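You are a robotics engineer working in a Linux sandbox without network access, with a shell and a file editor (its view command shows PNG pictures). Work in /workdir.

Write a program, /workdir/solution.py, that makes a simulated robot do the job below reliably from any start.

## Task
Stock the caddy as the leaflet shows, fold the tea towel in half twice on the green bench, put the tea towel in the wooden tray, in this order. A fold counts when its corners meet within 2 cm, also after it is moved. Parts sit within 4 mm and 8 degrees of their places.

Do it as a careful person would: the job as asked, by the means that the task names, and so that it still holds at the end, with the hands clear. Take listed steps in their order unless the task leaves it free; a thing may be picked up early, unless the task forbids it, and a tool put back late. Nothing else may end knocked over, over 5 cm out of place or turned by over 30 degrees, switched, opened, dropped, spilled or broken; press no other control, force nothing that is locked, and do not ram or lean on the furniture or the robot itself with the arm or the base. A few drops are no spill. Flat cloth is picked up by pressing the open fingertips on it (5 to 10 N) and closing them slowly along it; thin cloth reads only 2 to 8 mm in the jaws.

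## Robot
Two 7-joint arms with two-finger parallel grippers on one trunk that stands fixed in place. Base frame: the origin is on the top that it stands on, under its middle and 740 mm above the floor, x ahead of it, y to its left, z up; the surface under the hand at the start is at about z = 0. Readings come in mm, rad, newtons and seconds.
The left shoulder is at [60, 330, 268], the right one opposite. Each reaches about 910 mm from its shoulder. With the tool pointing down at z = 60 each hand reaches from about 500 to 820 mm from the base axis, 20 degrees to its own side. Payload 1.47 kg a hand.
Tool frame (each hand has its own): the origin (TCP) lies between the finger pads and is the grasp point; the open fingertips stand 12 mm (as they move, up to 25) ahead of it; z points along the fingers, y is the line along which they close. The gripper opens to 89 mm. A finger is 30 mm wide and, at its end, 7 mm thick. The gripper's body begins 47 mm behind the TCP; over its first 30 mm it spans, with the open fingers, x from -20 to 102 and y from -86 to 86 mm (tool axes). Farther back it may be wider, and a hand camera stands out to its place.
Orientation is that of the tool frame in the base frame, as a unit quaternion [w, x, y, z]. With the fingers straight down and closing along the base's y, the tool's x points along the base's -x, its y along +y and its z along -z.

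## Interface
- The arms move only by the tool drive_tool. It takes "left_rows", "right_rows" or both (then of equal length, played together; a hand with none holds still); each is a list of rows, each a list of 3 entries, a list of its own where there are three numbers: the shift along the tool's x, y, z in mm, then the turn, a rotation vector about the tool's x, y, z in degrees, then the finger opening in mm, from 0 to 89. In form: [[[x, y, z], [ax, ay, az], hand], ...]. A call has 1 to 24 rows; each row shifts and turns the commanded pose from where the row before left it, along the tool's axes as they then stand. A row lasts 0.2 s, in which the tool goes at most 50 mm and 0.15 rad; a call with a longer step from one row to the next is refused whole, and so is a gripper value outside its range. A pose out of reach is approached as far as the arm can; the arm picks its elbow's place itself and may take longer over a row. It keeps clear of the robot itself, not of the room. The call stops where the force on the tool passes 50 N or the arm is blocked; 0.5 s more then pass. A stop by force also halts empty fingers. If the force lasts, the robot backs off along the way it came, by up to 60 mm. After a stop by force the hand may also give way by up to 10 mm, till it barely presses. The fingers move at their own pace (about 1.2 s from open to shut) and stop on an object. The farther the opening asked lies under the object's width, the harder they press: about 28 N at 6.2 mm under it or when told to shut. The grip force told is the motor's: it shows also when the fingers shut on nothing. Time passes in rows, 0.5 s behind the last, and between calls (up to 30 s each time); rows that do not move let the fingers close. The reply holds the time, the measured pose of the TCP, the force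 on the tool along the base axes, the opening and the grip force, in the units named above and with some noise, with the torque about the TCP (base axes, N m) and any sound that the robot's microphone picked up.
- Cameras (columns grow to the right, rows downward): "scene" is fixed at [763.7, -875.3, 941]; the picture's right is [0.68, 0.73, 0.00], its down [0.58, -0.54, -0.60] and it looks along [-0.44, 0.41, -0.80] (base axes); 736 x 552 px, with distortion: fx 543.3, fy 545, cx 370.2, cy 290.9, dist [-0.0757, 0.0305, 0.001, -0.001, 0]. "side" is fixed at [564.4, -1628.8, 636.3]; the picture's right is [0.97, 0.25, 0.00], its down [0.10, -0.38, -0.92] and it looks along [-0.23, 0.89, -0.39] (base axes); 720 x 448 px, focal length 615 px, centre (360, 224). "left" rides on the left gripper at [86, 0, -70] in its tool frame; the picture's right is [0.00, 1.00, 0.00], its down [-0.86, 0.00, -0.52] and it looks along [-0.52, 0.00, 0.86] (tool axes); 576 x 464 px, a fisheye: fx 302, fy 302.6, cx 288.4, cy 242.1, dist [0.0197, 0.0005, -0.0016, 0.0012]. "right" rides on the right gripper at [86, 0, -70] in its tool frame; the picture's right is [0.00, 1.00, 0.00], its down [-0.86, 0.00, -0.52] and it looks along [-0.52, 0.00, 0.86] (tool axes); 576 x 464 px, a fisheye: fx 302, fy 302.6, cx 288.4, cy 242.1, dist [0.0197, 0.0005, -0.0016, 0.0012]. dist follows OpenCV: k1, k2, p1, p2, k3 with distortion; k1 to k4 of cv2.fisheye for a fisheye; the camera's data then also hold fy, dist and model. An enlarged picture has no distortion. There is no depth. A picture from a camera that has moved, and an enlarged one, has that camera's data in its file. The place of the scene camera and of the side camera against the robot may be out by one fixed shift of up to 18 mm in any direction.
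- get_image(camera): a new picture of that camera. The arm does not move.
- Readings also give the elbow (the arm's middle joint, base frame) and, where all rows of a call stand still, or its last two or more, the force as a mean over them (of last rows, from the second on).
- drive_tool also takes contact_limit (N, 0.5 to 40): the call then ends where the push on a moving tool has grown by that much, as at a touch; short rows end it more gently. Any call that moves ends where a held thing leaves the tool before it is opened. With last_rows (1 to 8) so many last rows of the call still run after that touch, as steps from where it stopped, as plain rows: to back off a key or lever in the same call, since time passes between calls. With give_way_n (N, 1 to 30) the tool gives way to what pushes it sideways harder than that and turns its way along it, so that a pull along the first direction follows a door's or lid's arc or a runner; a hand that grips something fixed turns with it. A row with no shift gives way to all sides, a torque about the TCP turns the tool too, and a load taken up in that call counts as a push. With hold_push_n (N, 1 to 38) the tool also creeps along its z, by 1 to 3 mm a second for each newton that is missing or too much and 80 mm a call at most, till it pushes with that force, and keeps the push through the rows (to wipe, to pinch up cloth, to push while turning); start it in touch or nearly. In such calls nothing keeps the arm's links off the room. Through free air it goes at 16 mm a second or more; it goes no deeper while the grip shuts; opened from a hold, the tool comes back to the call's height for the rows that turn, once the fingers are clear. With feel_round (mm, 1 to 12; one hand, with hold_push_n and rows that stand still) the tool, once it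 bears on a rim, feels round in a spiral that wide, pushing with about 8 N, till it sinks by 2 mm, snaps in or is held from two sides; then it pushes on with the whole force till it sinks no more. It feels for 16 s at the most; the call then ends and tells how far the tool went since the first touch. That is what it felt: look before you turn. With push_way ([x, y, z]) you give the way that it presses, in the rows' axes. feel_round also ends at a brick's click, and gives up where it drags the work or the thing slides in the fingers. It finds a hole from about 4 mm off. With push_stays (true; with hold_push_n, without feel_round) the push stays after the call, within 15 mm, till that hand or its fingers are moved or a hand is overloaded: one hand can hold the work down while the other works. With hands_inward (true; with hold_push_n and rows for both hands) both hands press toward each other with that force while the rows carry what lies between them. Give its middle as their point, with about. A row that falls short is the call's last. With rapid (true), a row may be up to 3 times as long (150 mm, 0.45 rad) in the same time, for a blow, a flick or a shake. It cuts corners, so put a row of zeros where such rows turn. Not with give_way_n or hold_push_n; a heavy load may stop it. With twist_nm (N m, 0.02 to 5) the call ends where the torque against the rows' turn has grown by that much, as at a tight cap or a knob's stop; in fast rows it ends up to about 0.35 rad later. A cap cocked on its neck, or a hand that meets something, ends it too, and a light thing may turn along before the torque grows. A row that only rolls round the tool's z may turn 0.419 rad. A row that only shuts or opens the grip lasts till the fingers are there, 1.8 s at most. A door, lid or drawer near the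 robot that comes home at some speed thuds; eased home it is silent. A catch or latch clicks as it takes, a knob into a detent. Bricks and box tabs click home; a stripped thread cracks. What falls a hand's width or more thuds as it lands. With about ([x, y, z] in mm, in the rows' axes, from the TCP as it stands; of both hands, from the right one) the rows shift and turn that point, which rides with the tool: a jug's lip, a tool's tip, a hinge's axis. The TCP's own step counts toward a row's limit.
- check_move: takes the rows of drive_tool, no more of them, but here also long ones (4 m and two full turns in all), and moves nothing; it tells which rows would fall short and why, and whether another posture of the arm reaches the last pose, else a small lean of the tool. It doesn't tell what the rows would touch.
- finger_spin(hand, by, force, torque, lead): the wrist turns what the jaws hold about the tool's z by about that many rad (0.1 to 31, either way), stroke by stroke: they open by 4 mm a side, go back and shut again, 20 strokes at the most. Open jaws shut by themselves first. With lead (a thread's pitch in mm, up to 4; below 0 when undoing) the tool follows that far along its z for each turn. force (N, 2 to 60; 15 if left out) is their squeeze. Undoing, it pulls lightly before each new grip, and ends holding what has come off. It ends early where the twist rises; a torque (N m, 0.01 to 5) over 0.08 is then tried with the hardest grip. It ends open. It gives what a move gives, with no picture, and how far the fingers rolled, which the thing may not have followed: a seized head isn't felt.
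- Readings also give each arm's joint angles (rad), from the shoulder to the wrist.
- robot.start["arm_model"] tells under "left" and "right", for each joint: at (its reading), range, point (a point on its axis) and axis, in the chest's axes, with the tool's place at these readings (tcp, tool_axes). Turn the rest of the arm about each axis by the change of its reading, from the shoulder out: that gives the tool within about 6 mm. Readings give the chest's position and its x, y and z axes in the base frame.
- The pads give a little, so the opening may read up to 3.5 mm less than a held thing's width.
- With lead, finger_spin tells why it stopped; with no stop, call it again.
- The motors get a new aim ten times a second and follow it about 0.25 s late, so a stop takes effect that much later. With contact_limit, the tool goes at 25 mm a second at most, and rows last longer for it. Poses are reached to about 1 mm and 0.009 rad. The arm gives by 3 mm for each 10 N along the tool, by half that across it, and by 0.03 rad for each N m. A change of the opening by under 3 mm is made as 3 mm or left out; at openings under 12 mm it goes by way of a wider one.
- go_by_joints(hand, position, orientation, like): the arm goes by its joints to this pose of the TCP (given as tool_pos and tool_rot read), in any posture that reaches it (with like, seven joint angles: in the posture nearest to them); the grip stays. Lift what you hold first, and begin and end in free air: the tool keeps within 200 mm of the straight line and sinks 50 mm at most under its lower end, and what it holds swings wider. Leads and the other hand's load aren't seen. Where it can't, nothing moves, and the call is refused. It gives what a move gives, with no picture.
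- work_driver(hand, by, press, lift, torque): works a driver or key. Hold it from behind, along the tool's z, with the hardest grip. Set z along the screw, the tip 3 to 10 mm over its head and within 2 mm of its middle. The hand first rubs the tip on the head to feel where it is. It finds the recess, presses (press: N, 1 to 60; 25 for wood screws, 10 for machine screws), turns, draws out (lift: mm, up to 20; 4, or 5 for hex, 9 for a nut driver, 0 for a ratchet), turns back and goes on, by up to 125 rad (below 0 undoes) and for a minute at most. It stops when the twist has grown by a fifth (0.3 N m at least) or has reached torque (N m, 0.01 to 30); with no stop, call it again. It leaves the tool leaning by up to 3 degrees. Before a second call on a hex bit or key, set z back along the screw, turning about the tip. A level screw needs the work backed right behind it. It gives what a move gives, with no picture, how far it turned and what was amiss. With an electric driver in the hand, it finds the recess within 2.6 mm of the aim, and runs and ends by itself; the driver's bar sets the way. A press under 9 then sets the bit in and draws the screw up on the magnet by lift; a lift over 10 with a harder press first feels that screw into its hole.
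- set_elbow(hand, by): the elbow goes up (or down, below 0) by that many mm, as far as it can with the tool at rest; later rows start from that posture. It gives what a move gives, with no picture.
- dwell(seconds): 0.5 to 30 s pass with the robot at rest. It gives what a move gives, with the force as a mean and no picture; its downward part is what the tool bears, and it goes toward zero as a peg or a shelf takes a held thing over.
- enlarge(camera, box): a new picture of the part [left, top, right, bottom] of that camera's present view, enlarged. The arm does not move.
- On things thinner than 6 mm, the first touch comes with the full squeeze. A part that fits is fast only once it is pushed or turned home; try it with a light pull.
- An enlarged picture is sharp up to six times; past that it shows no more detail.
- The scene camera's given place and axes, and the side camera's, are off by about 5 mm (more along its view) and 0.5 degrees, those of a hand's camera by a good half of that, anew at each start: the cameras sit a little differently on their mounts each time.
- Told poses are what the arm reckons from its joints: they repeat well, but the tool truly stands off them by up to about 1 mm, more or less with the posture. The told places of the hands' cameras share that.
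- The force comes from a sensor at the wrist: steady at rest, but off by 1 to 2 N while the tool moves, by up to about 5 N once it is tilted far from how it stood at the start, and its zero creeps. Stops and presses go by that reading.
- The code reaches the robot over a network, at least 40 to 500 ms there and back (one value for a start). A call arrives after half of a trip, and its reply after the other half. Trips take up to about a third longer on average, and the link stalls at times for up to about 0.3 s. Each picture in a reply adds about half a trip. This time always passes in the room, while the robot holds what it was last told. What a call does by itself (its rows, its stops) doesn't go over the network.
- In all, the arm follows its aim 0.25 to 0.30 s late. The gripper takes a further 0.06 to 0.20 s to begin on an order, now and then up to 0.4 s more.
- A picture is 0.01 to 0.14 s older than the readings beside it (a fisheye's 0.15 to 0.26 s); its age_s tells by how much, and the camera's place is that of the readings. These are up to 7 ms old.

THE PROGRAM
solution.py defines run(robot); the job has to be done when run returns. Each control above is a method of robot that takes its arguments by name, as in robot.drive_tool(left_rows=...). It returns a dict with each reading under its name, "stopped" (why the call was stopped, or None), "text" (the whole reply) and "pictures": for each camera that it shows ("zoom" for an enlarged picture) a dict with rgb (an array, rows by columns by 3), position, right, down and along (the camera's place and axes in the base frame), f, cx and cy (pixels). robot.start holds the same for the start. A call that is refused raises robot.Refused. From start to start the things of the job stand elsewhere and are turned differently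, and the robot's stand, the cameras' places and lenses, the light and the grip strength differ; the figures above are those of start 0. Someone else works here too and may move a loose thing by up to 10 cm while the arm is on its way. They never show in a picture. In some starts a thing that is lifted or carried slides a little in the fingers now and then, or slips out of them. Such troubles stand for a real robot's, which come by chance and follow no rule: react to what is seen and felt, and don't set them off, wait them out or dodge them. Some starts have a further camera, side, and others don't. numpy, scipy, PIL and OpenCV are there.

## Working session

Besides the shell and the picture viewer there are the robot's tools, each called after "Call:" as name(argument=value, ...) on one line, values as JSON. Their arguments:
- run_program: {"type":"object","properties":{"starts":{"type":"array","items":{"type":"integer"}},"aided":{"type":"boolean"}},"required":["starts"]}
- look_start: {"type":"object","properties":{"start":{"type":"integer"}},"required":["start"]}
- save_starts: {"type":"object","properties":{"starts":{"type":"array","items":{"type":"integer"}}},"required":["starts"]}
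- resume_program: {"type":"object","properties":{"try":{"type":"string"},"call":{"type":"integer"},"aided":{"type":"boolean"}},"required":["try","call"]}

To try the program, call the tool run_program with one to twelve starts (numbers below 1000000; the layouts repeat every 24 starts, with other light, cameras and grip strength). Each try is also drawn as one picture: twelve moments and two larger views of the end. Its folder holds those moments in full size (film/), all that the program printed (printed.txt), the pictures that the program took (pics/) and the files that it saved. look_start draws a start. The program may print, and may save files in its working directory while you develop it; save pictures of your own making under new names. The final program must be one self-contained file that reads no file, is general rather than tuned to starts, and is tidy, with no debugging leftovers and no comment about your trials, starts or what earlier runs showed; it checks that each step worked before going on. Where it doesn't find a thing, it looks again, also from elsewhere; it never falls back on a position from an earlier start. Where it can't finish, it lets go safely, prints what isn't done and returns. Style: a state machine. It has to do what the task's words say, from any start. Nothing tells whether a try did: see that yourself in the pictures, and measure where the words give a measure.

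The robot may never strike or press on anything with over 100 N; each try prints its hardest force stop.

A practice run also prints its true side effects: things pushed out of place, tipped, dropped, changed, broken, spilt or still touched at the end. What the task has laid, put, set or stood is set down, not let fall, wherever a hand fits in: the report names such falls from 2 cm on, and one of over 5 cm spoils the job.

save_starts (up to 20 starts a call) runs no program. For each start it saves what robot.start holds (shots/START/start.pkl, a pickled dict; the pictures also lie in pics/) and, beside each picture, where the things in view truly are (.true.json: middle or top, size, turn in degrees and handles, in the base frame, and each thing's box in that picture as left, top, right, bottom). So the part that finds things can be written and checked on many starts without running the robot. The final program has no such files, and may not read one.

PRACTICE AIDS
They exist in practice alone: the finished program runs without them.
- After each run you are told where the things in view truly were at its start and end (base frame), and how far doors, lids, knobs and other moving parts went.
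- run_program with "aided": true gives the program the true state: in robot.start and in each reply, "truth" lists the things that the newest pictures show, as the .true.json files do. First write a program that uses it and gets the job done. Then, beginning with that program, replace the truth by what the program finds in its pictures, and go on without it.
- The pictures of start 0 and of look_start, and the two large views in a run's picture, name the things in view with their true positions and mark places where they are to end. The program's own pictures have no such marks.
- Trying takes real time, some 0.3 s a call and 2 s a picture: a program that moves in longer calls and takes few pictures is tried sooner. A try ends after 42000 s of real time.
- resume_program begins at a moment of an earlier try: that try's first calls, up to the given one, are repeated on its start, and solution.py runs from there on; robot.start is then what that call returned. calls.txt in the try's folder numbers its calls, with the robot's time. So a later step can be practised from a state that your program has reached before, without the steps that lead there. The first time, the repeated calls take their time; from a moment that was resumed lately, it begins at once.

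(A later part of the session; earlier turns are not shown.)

```bash
cd /workdir && ls && ls src dev bak && cat src/p6_find.py && cat tmp/m2.py && cat dev/mk2.sh
```

```text
__pycache__
bak
dev
pics
runs
shots
solution.py
src
start0
tmp
bak:
src_020
src_021
src_022
src_024
src_025
src_027
src_028
src_030
src_031

dev:
base.py
base2.py
brief.sh
cad1.py
cad2.py
cadonly.py
data.py
exp3.py
exp4.py
exp5.py
exp6.py
exp7.py
f1.py
faults.py
ids.py
kin.py
last.sh
lay.py
log.py
logs.sh
mk.sh
mk2.sh
mock.py
mock2.py
mock3.py
mock4.py
mont.py
mot.py
towel.py
truth.py
tw.py
util.py
var.py
vis.py

src:
p0_head.py
p1_geom.py
p2_things.py
p3_plan.py
p4_move.py
p5_pic.py
p6_find.py
p7_stock.py
p8_fold.py
p9_run.py
# --------------------------------------------------------------------------------- finding things

GOOD_FIT, EXACT_FIT = 0.35, 0.8                 # on a scale from 0 to 1
WOOD = ("wood", "dark wood")                    # in light and in shade
RIGHT_SIDE = ((-200, -1100), (600, -100))       # areas: their least and their greatest x and y
MIDDLE = ((0, -700), (660, 300))
CELL = 1.0


def joined(pieces):
    """Pieces of an outline, each as (points, tangents, facing), as one."""
    return [np.concatenate([np.broadcast_to(piece[i], piece[0].shape[:1 if i == 2 else 2]) for piece in pieces])
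            for i in range(3)]


def straight(start, end, count, facing=True):
    return start + np.outer(np.linspace(0.06, 0.94, count), end - start), unit(end - start), facing


def polygon(corners, count):
    return [straight(start, end, count) for start, end in zip(corners, np.roll(corners, -1, 0))]


def nudged(pose, values):
    """The pose shifted by the first three values and turned by the rest (degrees)."""
    return Pose(pose.p + values[:3], rotation(np.radians(values[3:6])) @ pose.R)


def agreement(pictures, patches, pose):
    return match(pictures, patches, pose.p[None], pose.R[None])[0]


def caddy_patches(*groups_of_holes):
    top = grid(np.linspace(-0.48, 0.48, 13), (-0.45, 0.07, 0.45)) * CADDY_SIZE
    return [(("wood",), at_height(top, CADDY_TOP), UP)] + [
        (("dark wood",), np.vstack([(hole.x, hole.y, CADDY_TOP) + 0.5 * hole.radius * circle(4) for hole in holes]), UP)
        for holes in groups_of_holes]


def caddy_outline(caddy, eye, holes):
    corners = caddy.outer(at_height(CORNERS * CADDY_SIZE / 2, 0))
    pieces = []
    for start, end in zip(corners, np.roll(corners, -1, 0)):
        outward = unit(np.cross(end - start, UP)) @ (eye - start)
        pieces += [straight(start + CADDY_TOP * UP, end + CADDY_TOP * UP, 20, not -10 < outward < 25),
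                   straight(start, end, 10, outward > 25)]
    for hole in holes:
        ring = circle(28) @ caddy.R.T
        pieces.append((mouth_of(caddy, hole) + hole.radius * ring, np.cross(UP, ring), True))
    return joined(pieces)


def fit_caddy(pictures, caddy, free_holes, reaches):
    """The caddy, fitted closer, and how well it then fits."""
    values, support = fit_edges(pictures, lambda values, picture: caddy_outline(
        nudged(caddy, values), picture.camera.p, free_holes), (5, 5, 1, 0.01, 0.01, 2), reaches)
    caddy = nudged(caddy, values)
    return caddy, support * agreement(pictures, caddy_patches(), caddy)


def find_empty_caddy(pictures):
    patches = caddy_patches((BEAKER_HOLE, *BOTTLE_HOLES), BRUSH_HOLES)
    caddy, _ = search(pictures, patches, ORIGIN, RIGHT_SIDE, 12, range(0, 360, 6))
    return fit_caddy(pictures, caddy, HOLES, (12, 8, 5, 3))


def find_shifted_caddy(pictures, known, free_holes):
    area = (known.p[:2] - 130, known.p[:2] + 130)
    caddy, _ = search(pictures, caddy_patches(), known, area, 8, range(-60, 61, 6))
    return fit_caddy(pictures, caddy, free_holes, (15, 12, 8, 5, 3))


def calibrate(pictures, rough):
    """Fits a hand camera's mount, and the caddy, to pictures taken from different sides."""
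    def fit_from(caddy):
        def outline(values, picture):
            points, tangents, facing = caddy_outline(nudged(caddy, values), picture.camera.p, HOLES)
            as_seen = nudged(ORIGIN, values[6:]).inner(picture.camera.inner(points))
            return picture.camera.outer(as_seen), tangents, facing

        values, support = fit_edges(pictures, outline, (10, 10, 0.01, 0.01, 0.01, 4, 3, 3, 3, 0.3, 0.3, 0.3),
                                    (12, 8, 5, 3, 2, 1.5))
        return nudged(caddy, values), nudged(ORIGIN, values[6:]), support

    shifts = at_height(grid((0, -7, 7), (0, -7, 7)), -rough.p[2])
    return max((fit_from(rough.moved(shift)) for shift in shifts), key=lambda fit: fit[2])


def part_outline(part, eye):
    kind, axis = part.kind, part.axis
    outward = eye - part.foot - ((eye - part.foot) @ axis) * axis
    front, distance = unit(outward + 1e-9), length(outward)
    side = np.cross(axis, front)
    ring = circle(40) @ np.array([front, side, axis])
    tangents, pieces = np.cross(axis, ring), []
    for start, end, radius, colour in kind.bands:
        cosine = min(radius / distance, 1)
        for sign in (-1, 1):
            offset = radius * (cosine * front + sign * np.sqrt(1 - cosine ** 2) * side)
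            pieces.append(straight(part.at(start + 1) + offset, part.at(end - 3) + offset, int((end - start) / 3),
                                   cosine < 0.6 and colour not in (None, "wood")))
    for where, radius in kind.seams:
        points = part.at(where) + radius * ring
        pieces.append((points, tangents, (ring * unit(eye - points)).sum(1) > 0.15))
    for where, radius, rounding in kind.ends:
        sign = 1 if where else -1
        cores = part.at(where - sign * rounding) + (radius - rounding) * ring
        normals = unit(np.cross(tangents, eye - cores))
        normals *= np.sign(normals @ axis * sign)[:, None]
        pieces.append((cores + rounding * normals, tangents, (normals * ring).sum(1) > 0))
    top = part.at(kind.height)
    pieces.append((top + kind.mouth * ring, tangents, kind.mouth > 0 and unit(eye - top) @ axis > 0.3))
    return joined(pieces)


def fit_part(pictures, part, reaches, spreads, axes=ORIGIN.R):
    """Fits a part to the pictures' edges; the spreads are along and about the axes (mm, degrees)."""
    def moved(values):
        axis = rotation(axes @ np.radians(values[3:])) @ part.axis
        return Part(part.kind, part.middle + axes @ values[:3] - axis * part.kind.height / 2, axis)

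    values, support = fit_edges(pictures, lambda values, picture: part_outline(moved(values), picture.camera.p),
                                spreads, reaches)
    return moved(values), support


def part_patches(kind):
    """A part's colours, in a frame that lies in its foot and has z along it."""
    ring, patches = circle(8), {}
    for start, end, radius, colour in kind.bands:
        for where in np.linspace(start + 3, end - 3, 2 + int((end - start) / 25)):
            patches.setdefault(colour, []).append((where * UP + radius * ring, ring))
        if start == 0 or end == kind.height:
            patches[colour].append((bool(start) * end * UP + 0.7 * radius * ring, 0 * ring + (UP if start else -UP)))
    if kind.mouth:
        patches[kind.colour].append((kind.height * UP + kind.mouth * ring, 0 * ring + UP))
    return [(WOOD if colour == "wood" else (colour,), *map(np.vstack, zip(*pieces)))
            for colour, pieces in patches.items() if colour]


def refit(pictures, part, reaches):
    """A part that stands or lies somewhere, fitted closer, and how well it then fits (0 to 1)."""
    rise, tilt = (0.7, 0.3) if part.lean < 5 else (5, 3)
    part, support = fit_part(pictures, part, reaches, (4, 4, rise, tilt, tilt, 5))
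    return part, support * agreement(pictures, part_patches(part.kind), part.frame)


def fit_close_up(view, zoom, part):
    """A part that is seen from close by, fitted from both sides, and how well it then fits."""
    starts = [replace(part, foot=part.foot + shift * view.camera.R[:, 0]) for shift in (0, -4, 4)]
    part, support = max((fit_part([zoom], start, (6, 5, 3, 2, 1), (4, 4, 3, 2, 2, 3)) for start in starts),
                        key=lambda fit: fit[1])
    return part, support * agreement([view], part_patches(part.kind), part.frame)


def find_wedged(pictures, kind, caddy):
    """The best match for a part that leans in the mouth of a hole."""
    leans = np.radians(np.vstack([lean * circle(18) for lean in (10, 20, 30)]))
    trials = [Part(kind, mouth_of(caddy, hole) + 5 * UP - 12 * axis, axis)
              for hole in HOLES if 0 < hole.radius - kind.radius < 2
              for axis in Rotation.from_rotvec(leans).apply(UP)]
    scores = match(pictures, part_patches(kind), np.array([trial.foot for trial in trials]),
                   np.array([trial.frame.R for trial in trials]))
    return refit(pictures, trials[scores.argmax()], (6, 5, 4, 3, 2))


def find_part(pictures, kind, caddy):
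    """The best match for a part that stands or lies on the bench, the brush rest or the caddy."""
    top = caddy_skin(caddy)[:, :2]
    bases = [(0, RIGHT_SIDE), (CADDY_TOP, (top.min(0), top.max(0)))] + [(REST_TOP, RIGHT_SIDE)] * (kind is BRUSH)
    found = []
    for height, area in bases:
        lying = (Pose((height + kind.radius) * UP, rotation(np.radians((0, 90, 0)))), range(0, 360, 12))
        for posture, turns in [lying] + [(ORIGIN.raised(height), range(1))] * (kind is not BRUSH):
            pose, _ = search(pictures, part_patches(kind), posture, area, 7, turns)
            found.append(refit(pictures, Part(kind, pose.p, pose.R[:, 2]), (6, 5, 4, 3, 2)))
    return max(found, key=lambda fit: fit[1])


def fit_load(pictures, tool, load):
    """Where a part sits in the fingers, and how well it fits.

    A swing between the fingers hardly shows to the hand's camera, so it is believed only where
    it fits clearly better than a mere slide.
    """
    def merit(fit):
        return fit[1] - 0.03 * length(np.cross(tool.inner(fit[0].foot) - load.foot, load.axis))

    def best(starts, play):
        fits = [fit_part(pictures[-1:], start.carried_by(tool), reaches, (4, 4, 4, 2, play, 2), tool.R)
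                for start in starts for reaches in ((2, 1, 0.7), (5, 4, 3, 2, 1, 0.7))]
        return max(fits, key=merit)

    def likeliest(swings):
        trials = [Pose(turn @ (load.foot - slid * load.axis) + (shifted, 0, 0), turn @ load.frame.R)
                  for turn in [rotation(np.radians((0, swung, 0))) for swung in swings]
                  for slid, shifted in itertools.product(range(-9, 25, 3), range(-12, 13, 3))]
        scores = match(pictures[:1], part_patches(load.kind), tool.outer([trial.p for trial in trials]),
                       tool.R @ np.array([trial.R for trial in trials]))
        return [Part(load.kind, trials[i].p, trials[i].R[:, 2]) for i in np.argsort(-scores)[:3]]

    slid, swung = best([load] + likeliest([0]), 0.01), best([load] + likeliest(range(-24, 25, 3)), 3)
    part, support = swung if swung[1] > slid[1] + 0.1 else slid
    return part.relative_to(tool), support


def on_plan(points):
    """Points of the caddy's top, as they are drawn on the leaflet, in the leaflet's frame."""
    return SHEET.outer(at_height(PLAN_MIDDLE + PLAN_SCALE * np.asarray(points)[:, :2], 0))


def leaflet_patches():
    def ring(hole, radius):
        return on_plan((hole.x, hole.y, 0) + radius * circle(6))

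    front, along = SHEET.R[:, 2], np.linspace(-205, 205, 12)
    return [(("blue",), ring(BEAKER_HOLE, 15), front),
            (WOOD, on_plan(grid(np.linspace(-110, 110, 6), (-47, 12, 47))), front),
            (("white",), SHEET.outer(at_height(grid(along, (5, 18, 145)), 0)), front),
            (("green", *WOOD), at_height(grid(along, [-12]), 0), UP)]


def leaflet_outline(leaflet):
    page = SHEET.outer(at_height((CORNERS + (0, 1)) * SHEET_SIZE / 2, 0))
    return joined(polygon(leaflet.outer(page), 25) + polygon(leaflet.outer(on_plan(CORNERS * CADDY_SIZE / 2)), 15))


def fit_leaflet(pictures, leaflet, reaches):
    values, support = fit_edges(pictures, lambda values, _: leaflet_outline(nudged(leaflet, values)),
                                (8, 8, 1, 0.01, 0.01, 3), reaches)
    leaflet = nudged(leaflet, values)
    return leaflet, support * agreement(pictures, leaflet_patches(), leaflet)


def find_leaflet(pictures):
    leaflet, _ = search(pictures, leaflet_patches(), ORIGIN, RIGHT_SIDE, 6, range(0, 360, 4))
    return fit_leaflet(pictures, leaflet, (15, 10, 6, 4, 3))


def read_plan(picture, leaflet):
    """The bottles in the order of their holes, as the leaflet's plan shows them; None if unclear."""
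    shares = {}
    for hole, colour in itertools.product(BOTTLE_HOLES, BOTTLES):
        cells = picture.cells(leaflet.outer(on_plan((hole.x, hole.y, 0) + 14.5 * circle(40))))
        shares[hole, colour] = (picture.shows((colour,), cells) * picture.clear[cells]).mean()
    orders = sorted((sum(shares[pair] for pair in zip(BOTTLE_HOLES, order)), order)
                    for order in itertools.permutations(BOTTLES))
    return [BOTTLES[colour] for colour in orders[-1][1]] if orders[-1][0] > orders[-2][0] + 0.15 else None


def chart(pictures, height, *colour_sets):
    """The middle of the bench from above, in cells: their points, and which show each set of colours."""
    xs, ys = [np.arange(low, high, CELL) for low, high in zip(*MIDDLE)]
    points = at_height(grid(xs, ys), height).reshape(len(xs), len(ys), 3)
    views = [(picture, picture.cells(points)) for picture in pictures]
    count = np.maximum(sum(picture.clear[cells] for picture, cells in views), 1)
    return points, *[sum(picture.shows(colours, cells) * picture.clear[cells] for picture, cells in views) > count / 2
                     for colours in colour_sets]


def grown(mask, distance):
    return ndimage.distance_transform_edt(~mask) * CELL <= distance


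def shrunk(mask, distance):
    return ~grown(~mask, distance)


def largest(mask):
    labels, _ = ndimage.label(mask)
    return mask & (labels == np.bincount(labels[mask], minlength=1).argmax())


def find_front_edge(pictures):
    """A frame on the bench's front edge, with x pointing off the bench; None if it doesn't show."""
    points, green = chart(pictures, 0, ("green",))
    bench = largest(green)
    last = len(bench) - 1 - bench[::-1].argmax(0)
    rim = points[last, np.arange(len(last))][bench.any(0) & (last < len(bench) - 1)]
    if len(rim) < 100:
        return None
    slope, x = stats.siegelslopes(rim[:, 0], rim[:, 1])
    ends = at_height([(x + slope * y, y) for y in rim[[0, -1], 1]], 0)
    (shift, turn), support = fit_edges(pictures, lambda values, _: joined(
        [straight(*nudged(ORIGIN, (values[0], 0, 0, 0, 0, values[1])).outer(ends), 80)]), (4, 1), (5, 3, 2))
    return level_pose(x + shift, 0, turn - np.degrees(slope)) if support > GOOD_FIT else None


def rectangle_round(points):
    """The frame and the size of the least rectangle round these points, the longer side first."""
    middle, size, angle = cv2.minAreaRect(points[:, :2].astype(np.float32))
    angle = (angle + 90 * (size[1] > size[0]) + 45) % 180 - 45
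    return level_pose(*middle, angle), vec(max(size), min(size))


def find_tray(pictures, edge):
    """The tray's frame, with x along its longer side: a thing of its size with wood all round it."""
    points, wood = chart(pictures, 0.75 * TRAY_TOP, WOOD)
    wood = shrunk(wood & (edge.inner(points)[..., 0] < -5), 1)
    labels, _ = ndimage.label(grown(wood, 4))
    rim = joined(polygon(at_height(CORNERS * (vec(*TRAY_SIZE) / 2 - 6), 0.75 * TRAY_TOP), 20))[0]
    for label in np.flatnonzero(np.bincount(labels[wood]) * CELL ** 2 > 4000):
        pose, size = rectangle_round(points[wood & (labels == label)])
        if (np.abs(size - TRAY_SIZE - 5) < 18).all() and agreement(pictures, [(WOOD, rim, UP)], pose) > 0.7:
            return pose
    return None


def find_towel(pictures, edge, height):
    """The towel, known by its red stripes; off the bench they alone tell of it."""
    points, red, pale = chart(pictures, height, ("red",), ("white", "red"))
    stripes = grown(shrunk(red, 1), 1)
    if stripes.sum() * CELL ** 2 < 1000:
        return None
    striped, on_bench = largest(shrunk(grown(stripes, 30), 30)), edge.inner(points)[..., 0] < -5
    cloth = points[largest(ndimage.binary_fill_holes(striped | pale & grown(striped, 28) & on_bench))]
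    return Cloth(cloth, *rectangle_round(cloth))


import sys,collections; sys.path.insert(0,'/workdir/dev')
from vis import *
def cands(pictures,edge):
    points, wood = chart(pictures, 0.75 * TRAY_TOP, WOOD)
    wood = shrunk(wood & (edge.inner(points)[..., 0] < -5), 1)
    labels, _ = ndimage.label(grown(wood, 4))
    rim = joined(polygon(at_height(CORNERS * (vec(*TRAY_SIZE) / 2 - 6), 0.75 * TRAY_TOP), 20))[0]
    for label in np.flatnonzero(np.bincount(labels[wood]) * CELL ** 2 > 4000):
        pose, size = rectangle_round(points[wood & (labels == label)])
        yield pose,np.abs(size - TRAY_SIZE - 5).max(),agreement(pictures, [(WOOD, rim, UP)], pose)
B=collections.defaultdict(list); E=level_pose(520,0,0)
def add(tag,P):
    got=False
    for pose,ds,ag in cands([P],E):
        true=length(pose.p[:2]-(320,10))<40; got|=true
        B[tag if true else 'OTHER'].append((ds,ag,length(pose.p[:2]-(320,10))))
    if not got: B[tag].append((99,0,99))
for run in sorted(glob.glob('/workdir/runs/028_*')):
    n=0
    for r in records(run):
        if r['tag']=='look_over': add('look%d'%n,rpics(r)[0]); n+=1
        if r['tag']=='lay_in_tray': add('lay',rpics(r)[0])
for run in sorted(glob.glob('/workdir/runs/031_*')):
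    for f in sorted(glob.glob(run+'/pics/*right.png'))[-(7 if '113' in run else 3 if '114' in run else 1):]: add('end031',raw(f))
for k,a in B.items():
    a=np.array(a)
    if k=='OTHER': s=a[a[:,0]<35]; print(k,len(a),'near size',len(s),'max rim',s[:,1].max(initial=0),'overall max rim',a[:,1].max())
    else: print(k,len(a),'size err max',a[:,0].max().round(),'rim min',a[:,1].min().round(2),'pos err max',a[:,2].max().round())
#!/bin/bash
# mk2.sh files...  (src parts + dev files)
cd /workdir; cat src/p*.py > solution.py; for f in "$@"; do cat dev/$f >> solution.py; done; python3 -m py_compile solution.py
```

```bash
cd /workdir; wc -l src/*; diff -r src bak/src_031
```

```text
   28 src/p0_head.py
  148 src/p1_geom.py
  155 src/p2_things.py
  228 src/p3_plan.py
   65 src/p4_move.py
  220 src/p5_pic.py
  319 src/p6_find.py
  331 src/p7_stock.py
  305 src/p8_fold.py
   34 src/p9_run.py
 1833 total
diff -r src/p6_find.py bak/src_031/p6_find.py
297c297
<     """The tray's frame, with x along its longer side: a thing of its size with wood all round it."""
---
>     """The tray's frame, with x along its longer side; None unless all its sides show."""
300,306c300,303
<     labels, _ = ndimage.label(grown(wood, 4))
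<     rim = joined(polygon(at_height(CORNERS * (vec(*TRAY_SIZE) / 2 - 6), 0.75 * TRAY_TOP), 20))[0]
<     for label in np.flatnonzero(np.bincount(labels[wood]) * CELL ** 2 > 4000):
<         pose, size = rectangle_round(points[wood & (labels == label)])
<         if (np.abs(size - TRAY_SIZE - 5) < 18).all() and agreement(pictures, [(WOOD, rim, UP)], pose) > 0.7:
<             return pose
<     return None
---
>     if not wood.any():
>         return None
>     pose, size = rectangle_round(points[wood & largest(grown(wood, 4))])
>     return pose if (np.abs(size - TRAY_SIZE - 5) < 18).all() else None
```

```bash
cd /workdir && cat src/p8_fold.py src/p9_run.py
```

```text
# ---------------------------------------------------------------------------- folding the towel

ELBOW_UP_JOINTS = (-0.9, 0.0, 0.1, 1.7, -0.1, 1.5, -0.8)
PINCH_JOINTS = (0.5, -0.55, -0.8, 2.6, -0.46, 1.0, -1.5)        # the elbow is clear of the wall
TOWEL_LOOKOUTS = [Pose(vec(x, y, 330), hanging(0)) for x, y in ((400, -280), (440, -170), (400, -420), (420, 0))]
LEFT_ON_WATCH = Pose(vec(560, 10, 130), hanging(0, 12, 0))      # sees the bench's edge from in front
PINCH_OPENING = 50.0
OVERHANG = 26.0             # of an end over the bench's edge, so that a finger gets under it
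BITE = 20.0                 # how much of such an end the fingers take
STRIP_INSET = 70.0          # how far from the open side they take it
PACKET_INSET = 64.0
SCOOP_LEAN = 42.0
# The outer fingertip's way, in x and z from the bench's edge: down along its own length, to pass
# under a drooping end, and up on a curve that swings the end out instead of crumpling it.
SCOOPING = ((38, -12), (9, -44), (9, -37), (14, -20), (14, -10), (6, 12))
# The fingertips' way as they trail the strip: x and z as shares of its free length, and the lean.
TRAILING = ((0, 0.8, 0), (-0.29, 0.75, 0), (-0.5, 0.585, 5), (-0.65, 0.42, 12), (-0.74, 0.28, 20))
LOOSE_JUTS = (16.0, 27.0)   # how far its loose end may be left to jut out; a longer one droops
CLOTH_GAPS = (0.9, 18.0)    # what the shut jaws read with cloth in them

# The two hands swing the hanging towel through a quarter turn along this bow, on which both arms
# reach: x, y and angle of the line between their fingertips, and each wrist's lean.
BOW = ((430, -275, -16, 0, 0), (470, -230, -34, 4, 0), (480, -185, -52, 10, 8), (455, -150, -70, 16, 18),
       (395, -170, -86, 22, 26))
# Then they lay it down on a curve that keeps it taut, so that no edge is tucked under: how far
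# they have yet to go and how high they are, as shares of the towel's half, and each wrist's lean.
LAYING = ((1.06, 1.03, 22, 28), (0.9, 0.88, 22, 28), (0.72, 0.8, 22, 27), (0.55, 0.71, 21, 25), (0.35, 0.56, 20, 22),
          (0.2, 0.41, 18, 20), (0.09, 0.25, 17, 18), (0, 0.085, 16, 16))
LAYING_REACH = -120.0       # the greatest y to which both arms can follow that curve


def pair(station, span, opening):
    """Both tools' poses at a station: (x, y, angle, left lean, right lean, z) of their fingertips."""
    x, y, angle, *leans, z = station
    return {hand: fingertips_at(vec(x, y, z) + sign * span / 2 * heading(angle + 90),
                                hanging(angle + 90, lean, angle + 180), opening)
            for hand, sign, lean in zip(HANDS, (1, -1), leans)}


def scoop(frame, x, z, lean, opening=0.0):
    """The tool pose, closing along a frame's x, that has the outer fingertip at this x and z."""
    axes = frame.R @ hanging(-90, lean, 0)
    return fingertips_at(frame.outer(vec(x, 0, z)) + opening / 2 * axes[:, 1], axes, opening)


class Folding(Stage):
    """The first fold is draped from both hands so that one end of the strip juts over the bench's
    edge, where one hand can take both layers between its fingers. That hand turns the strip end
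    for end and folds it outward. Then all four corners jut out, and the towel is carried by them."""

    def __init__(self, stocking):
        super().__init__(stocking.arms, stocking.eyes, stocking.kinematics)
        self.fixtures = stocking.obstacles()
        self.edge = self.tray = self.towel = self.open_size = self.station = None
        self.line = None        # a frame on the bench's edge; the hand works along its x
        self.folds = 0
        self.jut = 0.0          # how far the end that is held was seen to jut out, from in front
        self.excess = 0.0       # how much further the loose end does

    def obstacles(self):
        return self.fixtures

    @property
    def span(self):
        """How far apart the two hands pinch."""
        return 0.745 * self.open_size[0]

    def count_folds(self, towel):
        """How often a towel of this outline is folded, corner on corner; None if it is none such."""
        for folds, shares in enumerate(((1, 1), (1, 0.5), (0.5, 0.5))):
            excess = towel.size - self.open_size * shares
            if excess.max() < 25 and excess.min() > (-25 if folds else -60):    # an open one may have a ridge
                return folds
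        return None

    def is_in_tray(self, towel):
        return (np.abs(self.tray.inner(towel.points)[:, :2]) < vec(*TRAY_SIZE) / 2 + 3).all()

    def look_at_towel(self, hand=HAND):
        towel = find_towel([self.eyes.look(hand)], self.edge, 2)
        if towel is None:
            raise Trouble("the towel is no longer to be seen")
        return towel

    def line_beside(self, towel, inset):
        """A frame on the bench's edge, this far in from where the towel's open side crosses it."""
        points = self.edge.inner(towel.points)
        side = points[(-20 < points[:, 0]) & (points[:, 0] < -5), 1]
        if not len(side):
            raise Trouble("the towel does not reach the bench's edge")
        return self.edge.moved((side.min() + inset) * self.edge.R[:, 1])

    def watch_jut(self):
        """How far the towel's end reaches over the edge, as the left hand sees it from its watch.

        From there, an end that droops shows little farther out, but well aside.
        """
        towel = self.look_at_towel("left")
        out, aside, _ = towel.farthest(self.line_beside(towel, 0), 1, -0.5)
        return max(out, aside - 14)

    def check_hold(self, *hands):
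        for hand in hands:
            if not CLOTH_GAPS[0] < self.arms.gap(hand) < CLOTH_GAPS[1]:
                raise Trouble(f"the towel is not in the {hand} hand's fingers")

    def move_both(self, stations, step, opening=0.0):
        ways = {hand: [] for hand in HANDS}
        for start, end in zip([self.station, *stations], stations):
            first, last = pair(start, self.span, opening), pair(end, self.span, opening)
            count = max(rows_needed(first[hand], last[hand], step, 0.08) for hand in HANDS)
            for station in np.linspace(start, end, count + 1)[1:]:
                for hand, pose in pair(station, self.span, opening).items():
                    ways[hand].append(pose)
        self.station = stations[-1]
        self.arms.follow(ways)

    def sweep(self, points, step):
        """Takes the shut fingertips along the line, through points of (x, z, lean)."""
        self.arms.move(HAND, *[scoop(self.line, *point) for point in points], step=step)
        self.check_hold(HAND)

    def go_over_end(self, inset):
        self.line = self.line_beside(self.towel, inset)
        if not self.travel(scoop(self.line, OVERHANG + 16, 110, 10, 88), 88):
            raise Trouble("there is no way to the towel's end")

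    def grip_end(self):
        """Gets one finger under the end that juts over the bench's edge, and shuts the fingers."""
        self.arms.move(HAND, scoop(self.line, OVERHANG + 16, 50, SCOOP_LEAN, 88), step=30)
        jut, aside, _ = self.look_at_towel().farthest(self.line, 1, -0.5)
        if not (14 < jut < 45 and -80 < aside < -10):
            raise Trouble("the towel's end does not jut over the bench's edge as it has to")
        first, *way = [scoop(self.line, x, z, SCOOP_LEAN, 88) for x, z in SCOOPING]
        self.arms.move(HAND, first, step=25)
        self.arms.move(HAND, *way, step=5, contact_limit=10)
        openings = np.r_[np.linspace(88, 0, 14)[1:], 0, 0, 0]
        self.arms.follow({HAND: [scoop(self.line, *SCOOPING[-1], SCOOP_LEAN, gap) for gap in openings]}, openings)
        self.check_hold(HAND)

    def draw_in(self):
        """Draws the trailing strip in, ever more gently; tells how far its loose end then juts out."""
        start, drawn = self.arms.pose(HAND), 0.0
        while (jut := self.watch_jut()) >= LOOSE_JUTS[1] and drawn < 40:
            drawn += np.clip((jut - LOOSE_JUTS[1]) / 3, 2, 8)
            self.arms.move(HAND, start.moved(-drawn * self.line.R[:, 0]), step=2)
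        return jut

    def slip_off(self, opening):
        """Opens the fingers a little and draws them off the cloth along their length."""
        here = self.arms.pose(HAND)
        self.arms.follow({HAND: [here] * 3}, np.linspace(0, opening, 4)[1:])
        self.arms.move(HAND, here.backed(42).moved(6 * self.line.R[:, 0]), step=10)
        self.arms.move(HAND, scoop(self.line, self.line.inner(here.p)[0] + 15, 130, 5))

    # ---- states

    def begin(self):
        if self.travel(HOME):
            self.arms.take_posture(HAND, ELBOW_UP_JOINTS)
        return self.look_over

    def look_over(self):
        """Sees how far the towel has come, and goes on from there."""
        lookouts, problem = TOWEL_LOOKOUTS[min(self.folds, 1):], "there is no way to a lookout"
        for views in self.look_round(lookouts):
            self.edge = find_front_edge(views) or self.edge
            self.tray = self.edge and find_tray(views, self.edge) or self.tray
            self.towel = self.tray and find_towel(views, self.edge, 2 + 2 * self.folds)
            if not self.towel or len(self.towel.points) * CELL ** 2 < 0.8 * self.towel.size.prod():
                problem = "the towel is not seen to lie flat" if self.tray else "the tray is not to be seen"
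                continue
            if self.open_size is None:
                self.open_size = 2 * (self.towel.corners * CORNERS).mean(0)
            if self.count_folds(self.towel) is None:
                problem = "the towel's corners do not meet"
                continue
            self.folds = self.count_folds(self.towel)
            return (self.pinch, self.take_strip, None if self.is_in_tray(self.towel) else self.lift_out)[self.folds]
        raise Trouble(problem)

    def pinch(self):
        """Pinches the open towel up with both hands, on the line of the first fold."""
        towel = self.towel
        right, left = towel.middle_at(-self.span / 2), towel.middle_at(self.span / 2)
        angle = angle_of(left - right) - 90

        def station(z):
            return vec(*(left + right)[:2] / 2, angle, 0, 0, z)

        self.station = station(140) + (75, 0, 0, 0, 0, 0)
        high = pair(self.station, self.span, PINCH_OPENING)
        if not self.travel(high[HAND], PINCH_OPENING):
            raise Trouble("there is no way to the towel")
        self.arms.take_posture(HAND, PINCH_JOINTS, 0.1)
        self.arms.move("left", high["left"].moved(vec(50, 60, 50)), high["left"], opening=PINCH_OPENING)
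        seen = self.look_at_towel()
        if max(length(seen.farthest(towel.pose, -1, y) - towel.farthest(towel.pose, -1, y)) for y in (-1, 1)) > 15:
            raise Trouble("the towel is no longer where it was seen")
        self.move_both([station(40), station(10)], 30, PINCH_OPENING)
        self.move_both([station(1)], 5, PINCH_OPENING)
        openings = np.r_[[PINCH_OPENING] * 2, np.linspace(PINCH_OPENING, 0, 9), 0, 0, 0, 0]
        self.arms.play({hand: [self.arms.pose(hand).backed(fingertip(gap) - fingertip(PINCH_OPENING))
                               for gap in openings] for hand in HANDS}, openings, hold_push_n=8)
        self.arms.follow({hand: [self.arms.pose(hand).raised(height) for height in (7, 14)] for hand in HANDS})
        self.check_hold(*HANDS)
        self.station = station(14)
        return self.drape

    def drape(self):
        """Lifts the towel till its halves hang together, and lays them down beside the tray."""
        half = self.open_size[1] / 2
        y = min(self.tray.outer(at_height(CORNERS * TRAY_SIZE / 2, 0))[:, 1].min() - 36, LAYING_REACH)
        x = self.edge.outer(vec(OVERHANG - 2 - self.open_size[0] / 2, y - half / 2, 0))[0]
        turn = angle_of(self.edge.R[:, 0]) - 90
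        lift = [self.station + (8, 0, 0, 0, 0, 41), vec(*(self.station[:3] + BOW[0][:3]) / 2, 0, 0, half - 28)]
        laying = [vec(x, y - way * half, turn, *leans, height * half) for way, height, *leans in LAYING]
        self.move_both(lift + [vec(*point, half + 4) for point in BOW] + laying[:1], 22)
        self.check_hold(*HANDS)
        self.move_both(laying[1:], 12)
        openings = (8, 16, 24)
        self.arms.follow({hand: [pair(self.station, self.span, gap)[hand] for gap in openings] for hand in HANDS},
                         openings)
        self.move_both([self.station + (0, 18, 0, 0, 0, 58), self.station + (60, 10, 0, -8, -8, 98)], 35, 24)
        self.arms.move("left", LEFT_AT_REST)
        self.folds = 1
        return self.look_over

    def take_strip(self):
        self.go_over_end(STRIP_INSET)
        self.arms.move("left", LEFT_ON_WATCH)
        self.jut = self.watch_jut()
        self.grip_end()
        self.sweep([(38, 35, 30)], 16)
        return self.turn_strip

    def turn_strip(self):
        """Lifts the strip off the bench, and trails it back over the edge with its other end out."""
        free = self.open_size[0] - BITE
        for _ in range(3):
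            self.sweep([(45, 0.45 * free, 12), (40, free - 10, 0)], 22)
            self.sweep([(x * free, z * free, lean) for x, z, lean in TRAILING], 16)
            jut = self.draw_in()
            if LOOSE_JUTS[0] < jut < LOOSE_JUTS[1]:
                self.excess = jut - self.jut
                return self.fold_over
        raise Trouble("the strip's loose end does not come to jut out as it has to")

    def fold_over(self):
        """Lays the corners that are held on the other two."""
        self.arms.move("left", LEFT_AT_REST)
        self.sweep([(OVERHANG - x * self.open_size[0], z * self.open_size[0], lean) for x, z, lean in (
            (0.64, 0.37, 14), (0.49, 0.415, 10), (0.33, 0.355, 10))], 18)
        line, self.line = self.line, self.line_beside(self.look_at_towel(), STRIP_INSET)
        if length(self.line.p - line.p) > 40:
            raise Trouble("the towel's other end is not where it should be")
        end = SCOOPING[-1][0] + self.excess
        self.sweep([(end - 48, 75, 20), (end - 10, 32, 28), (end, 15, 30)], 12)
        self.slip_off(16)
        self.folds = 2
        return self.look_over

    def lift_out(self):
        """Takes the folded towel by its open end, and lifts it till it hangs."""
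        self.go_over_end(PACKET_INSET)
        self.grip_end()
        packet = self.open_size[0] / 2
        self.sweep([(-3, 55, 30), (-50, 0.7 * packet, 15), (-100, packet + 3, 5), (-130, packet + 23, 0)], 20)
        return self.lay_in_tray

    def lay_in_tray(self):
        packet = self.open_size[0] / 2
        self.line = self.tray.moved((PACKET_INSET - self.towel.size[1] / 2) * self.tray.R[:, 1])
        self.sweep([(-20, packet + 23, 8), (-88, packet + 18, 12)], 20)
        tray = find_tray([self.eyes.look()], self.edge) or find_tray([self.eyes.look("left")], self.edge)
        if tray is None:
            raise Trouble("the tray is no longer to be seen")
        if length(tray.p - self.tray.p) > 10:
            self.tray = tray
            return self.lay_in_tray
        self.sweep([(-92, packet - 15, 12), (-30, 0.7 * packet, 16), (33, 0.38 * packet, 20), (66, 20, 22)], 12)
        self.slip_off(18)
        return self.look_over

    def recover(self):
        """Lowers what is still held onto the bench, lets go of it and gets the hands clear."""
        for hand in HANDS:
            if self.arms.gap(hand) < CLOTH_GAPS[1]:
                here = self.arms.pose(hand)
                if here.p[2] > 70:
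                    inside = here.moved(min(0.0, -20 - self.edge.inner(here.p)[0]) * self.edge.R[:, 0])
                    self.arms.move(hand, inside, step=20)
                    self.arms.feel(hand, inside.raised(50 - here.p[2]), 5, 6)
                self.arms.grip(hand, 30)
        for hand in HANDS:
            here = self.arms.pose(hand)
            if here.p[2] < 110:
                clear = Pose(at_height(here.backed(35).p[None, :2], 150)[0], hanging(split_axes(here.R)[1]))
                self.arms.play({hand: stepped([here, here.backed(35), clear], 20)})
        self.arms.move("left", LEFT_AT_REST)
        here = self.arms.pose(HAND)
        self.arms.move(HAND, here.moved(vec(max(0.0, 450 - here.p[0]), 0, max(0.0, 200 - here.p[2]))))
        return self.begin


# ------------------------------------------------------------------------------------- the job

MOST_STATES = 400


def work_through(state, recover, robot, patience):
    """Runs a state machine; tells whether it came to its end before so many troubles had passed."""
    for _ in range(MOST_STATES):
        try:
            state = state()
        except (Trouble, robot.Refused) as trouble:
            print(f"{state.__name__}: {trouble}")
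            state, patience = recover, patience - 1
        if state is None:
            return True
        if patience < 0:
            break
    with contextlib.suppress(Trouble, robot.Refused):
        recover()
    return False


def run(robot):
    arms = Arms(robot)
    stocking = Stocking(arms, Eyes(robot, arms), Kinematics(robot.start, HAND))
    if not work_through(stocking.get_bearings, stocking.recover, robot, patience=12):
        print("Not done: the caddy is not stocked, and the tea towel is neither folded nor in the tray.")
        return
    folding = Folding(stocking)
    if not work_through(folding.begin, folding.recover, robot, patience=6):
        undone = "in the tray" if folding.folds == 2 else "folded twice, nor in the tray"
        print(f"Not done: the caddy is stocked, but the tea towel is not {undone}.")
        return
    print("Done: the caddy is stocked, and the tea towel lies folded in the tray.")
```

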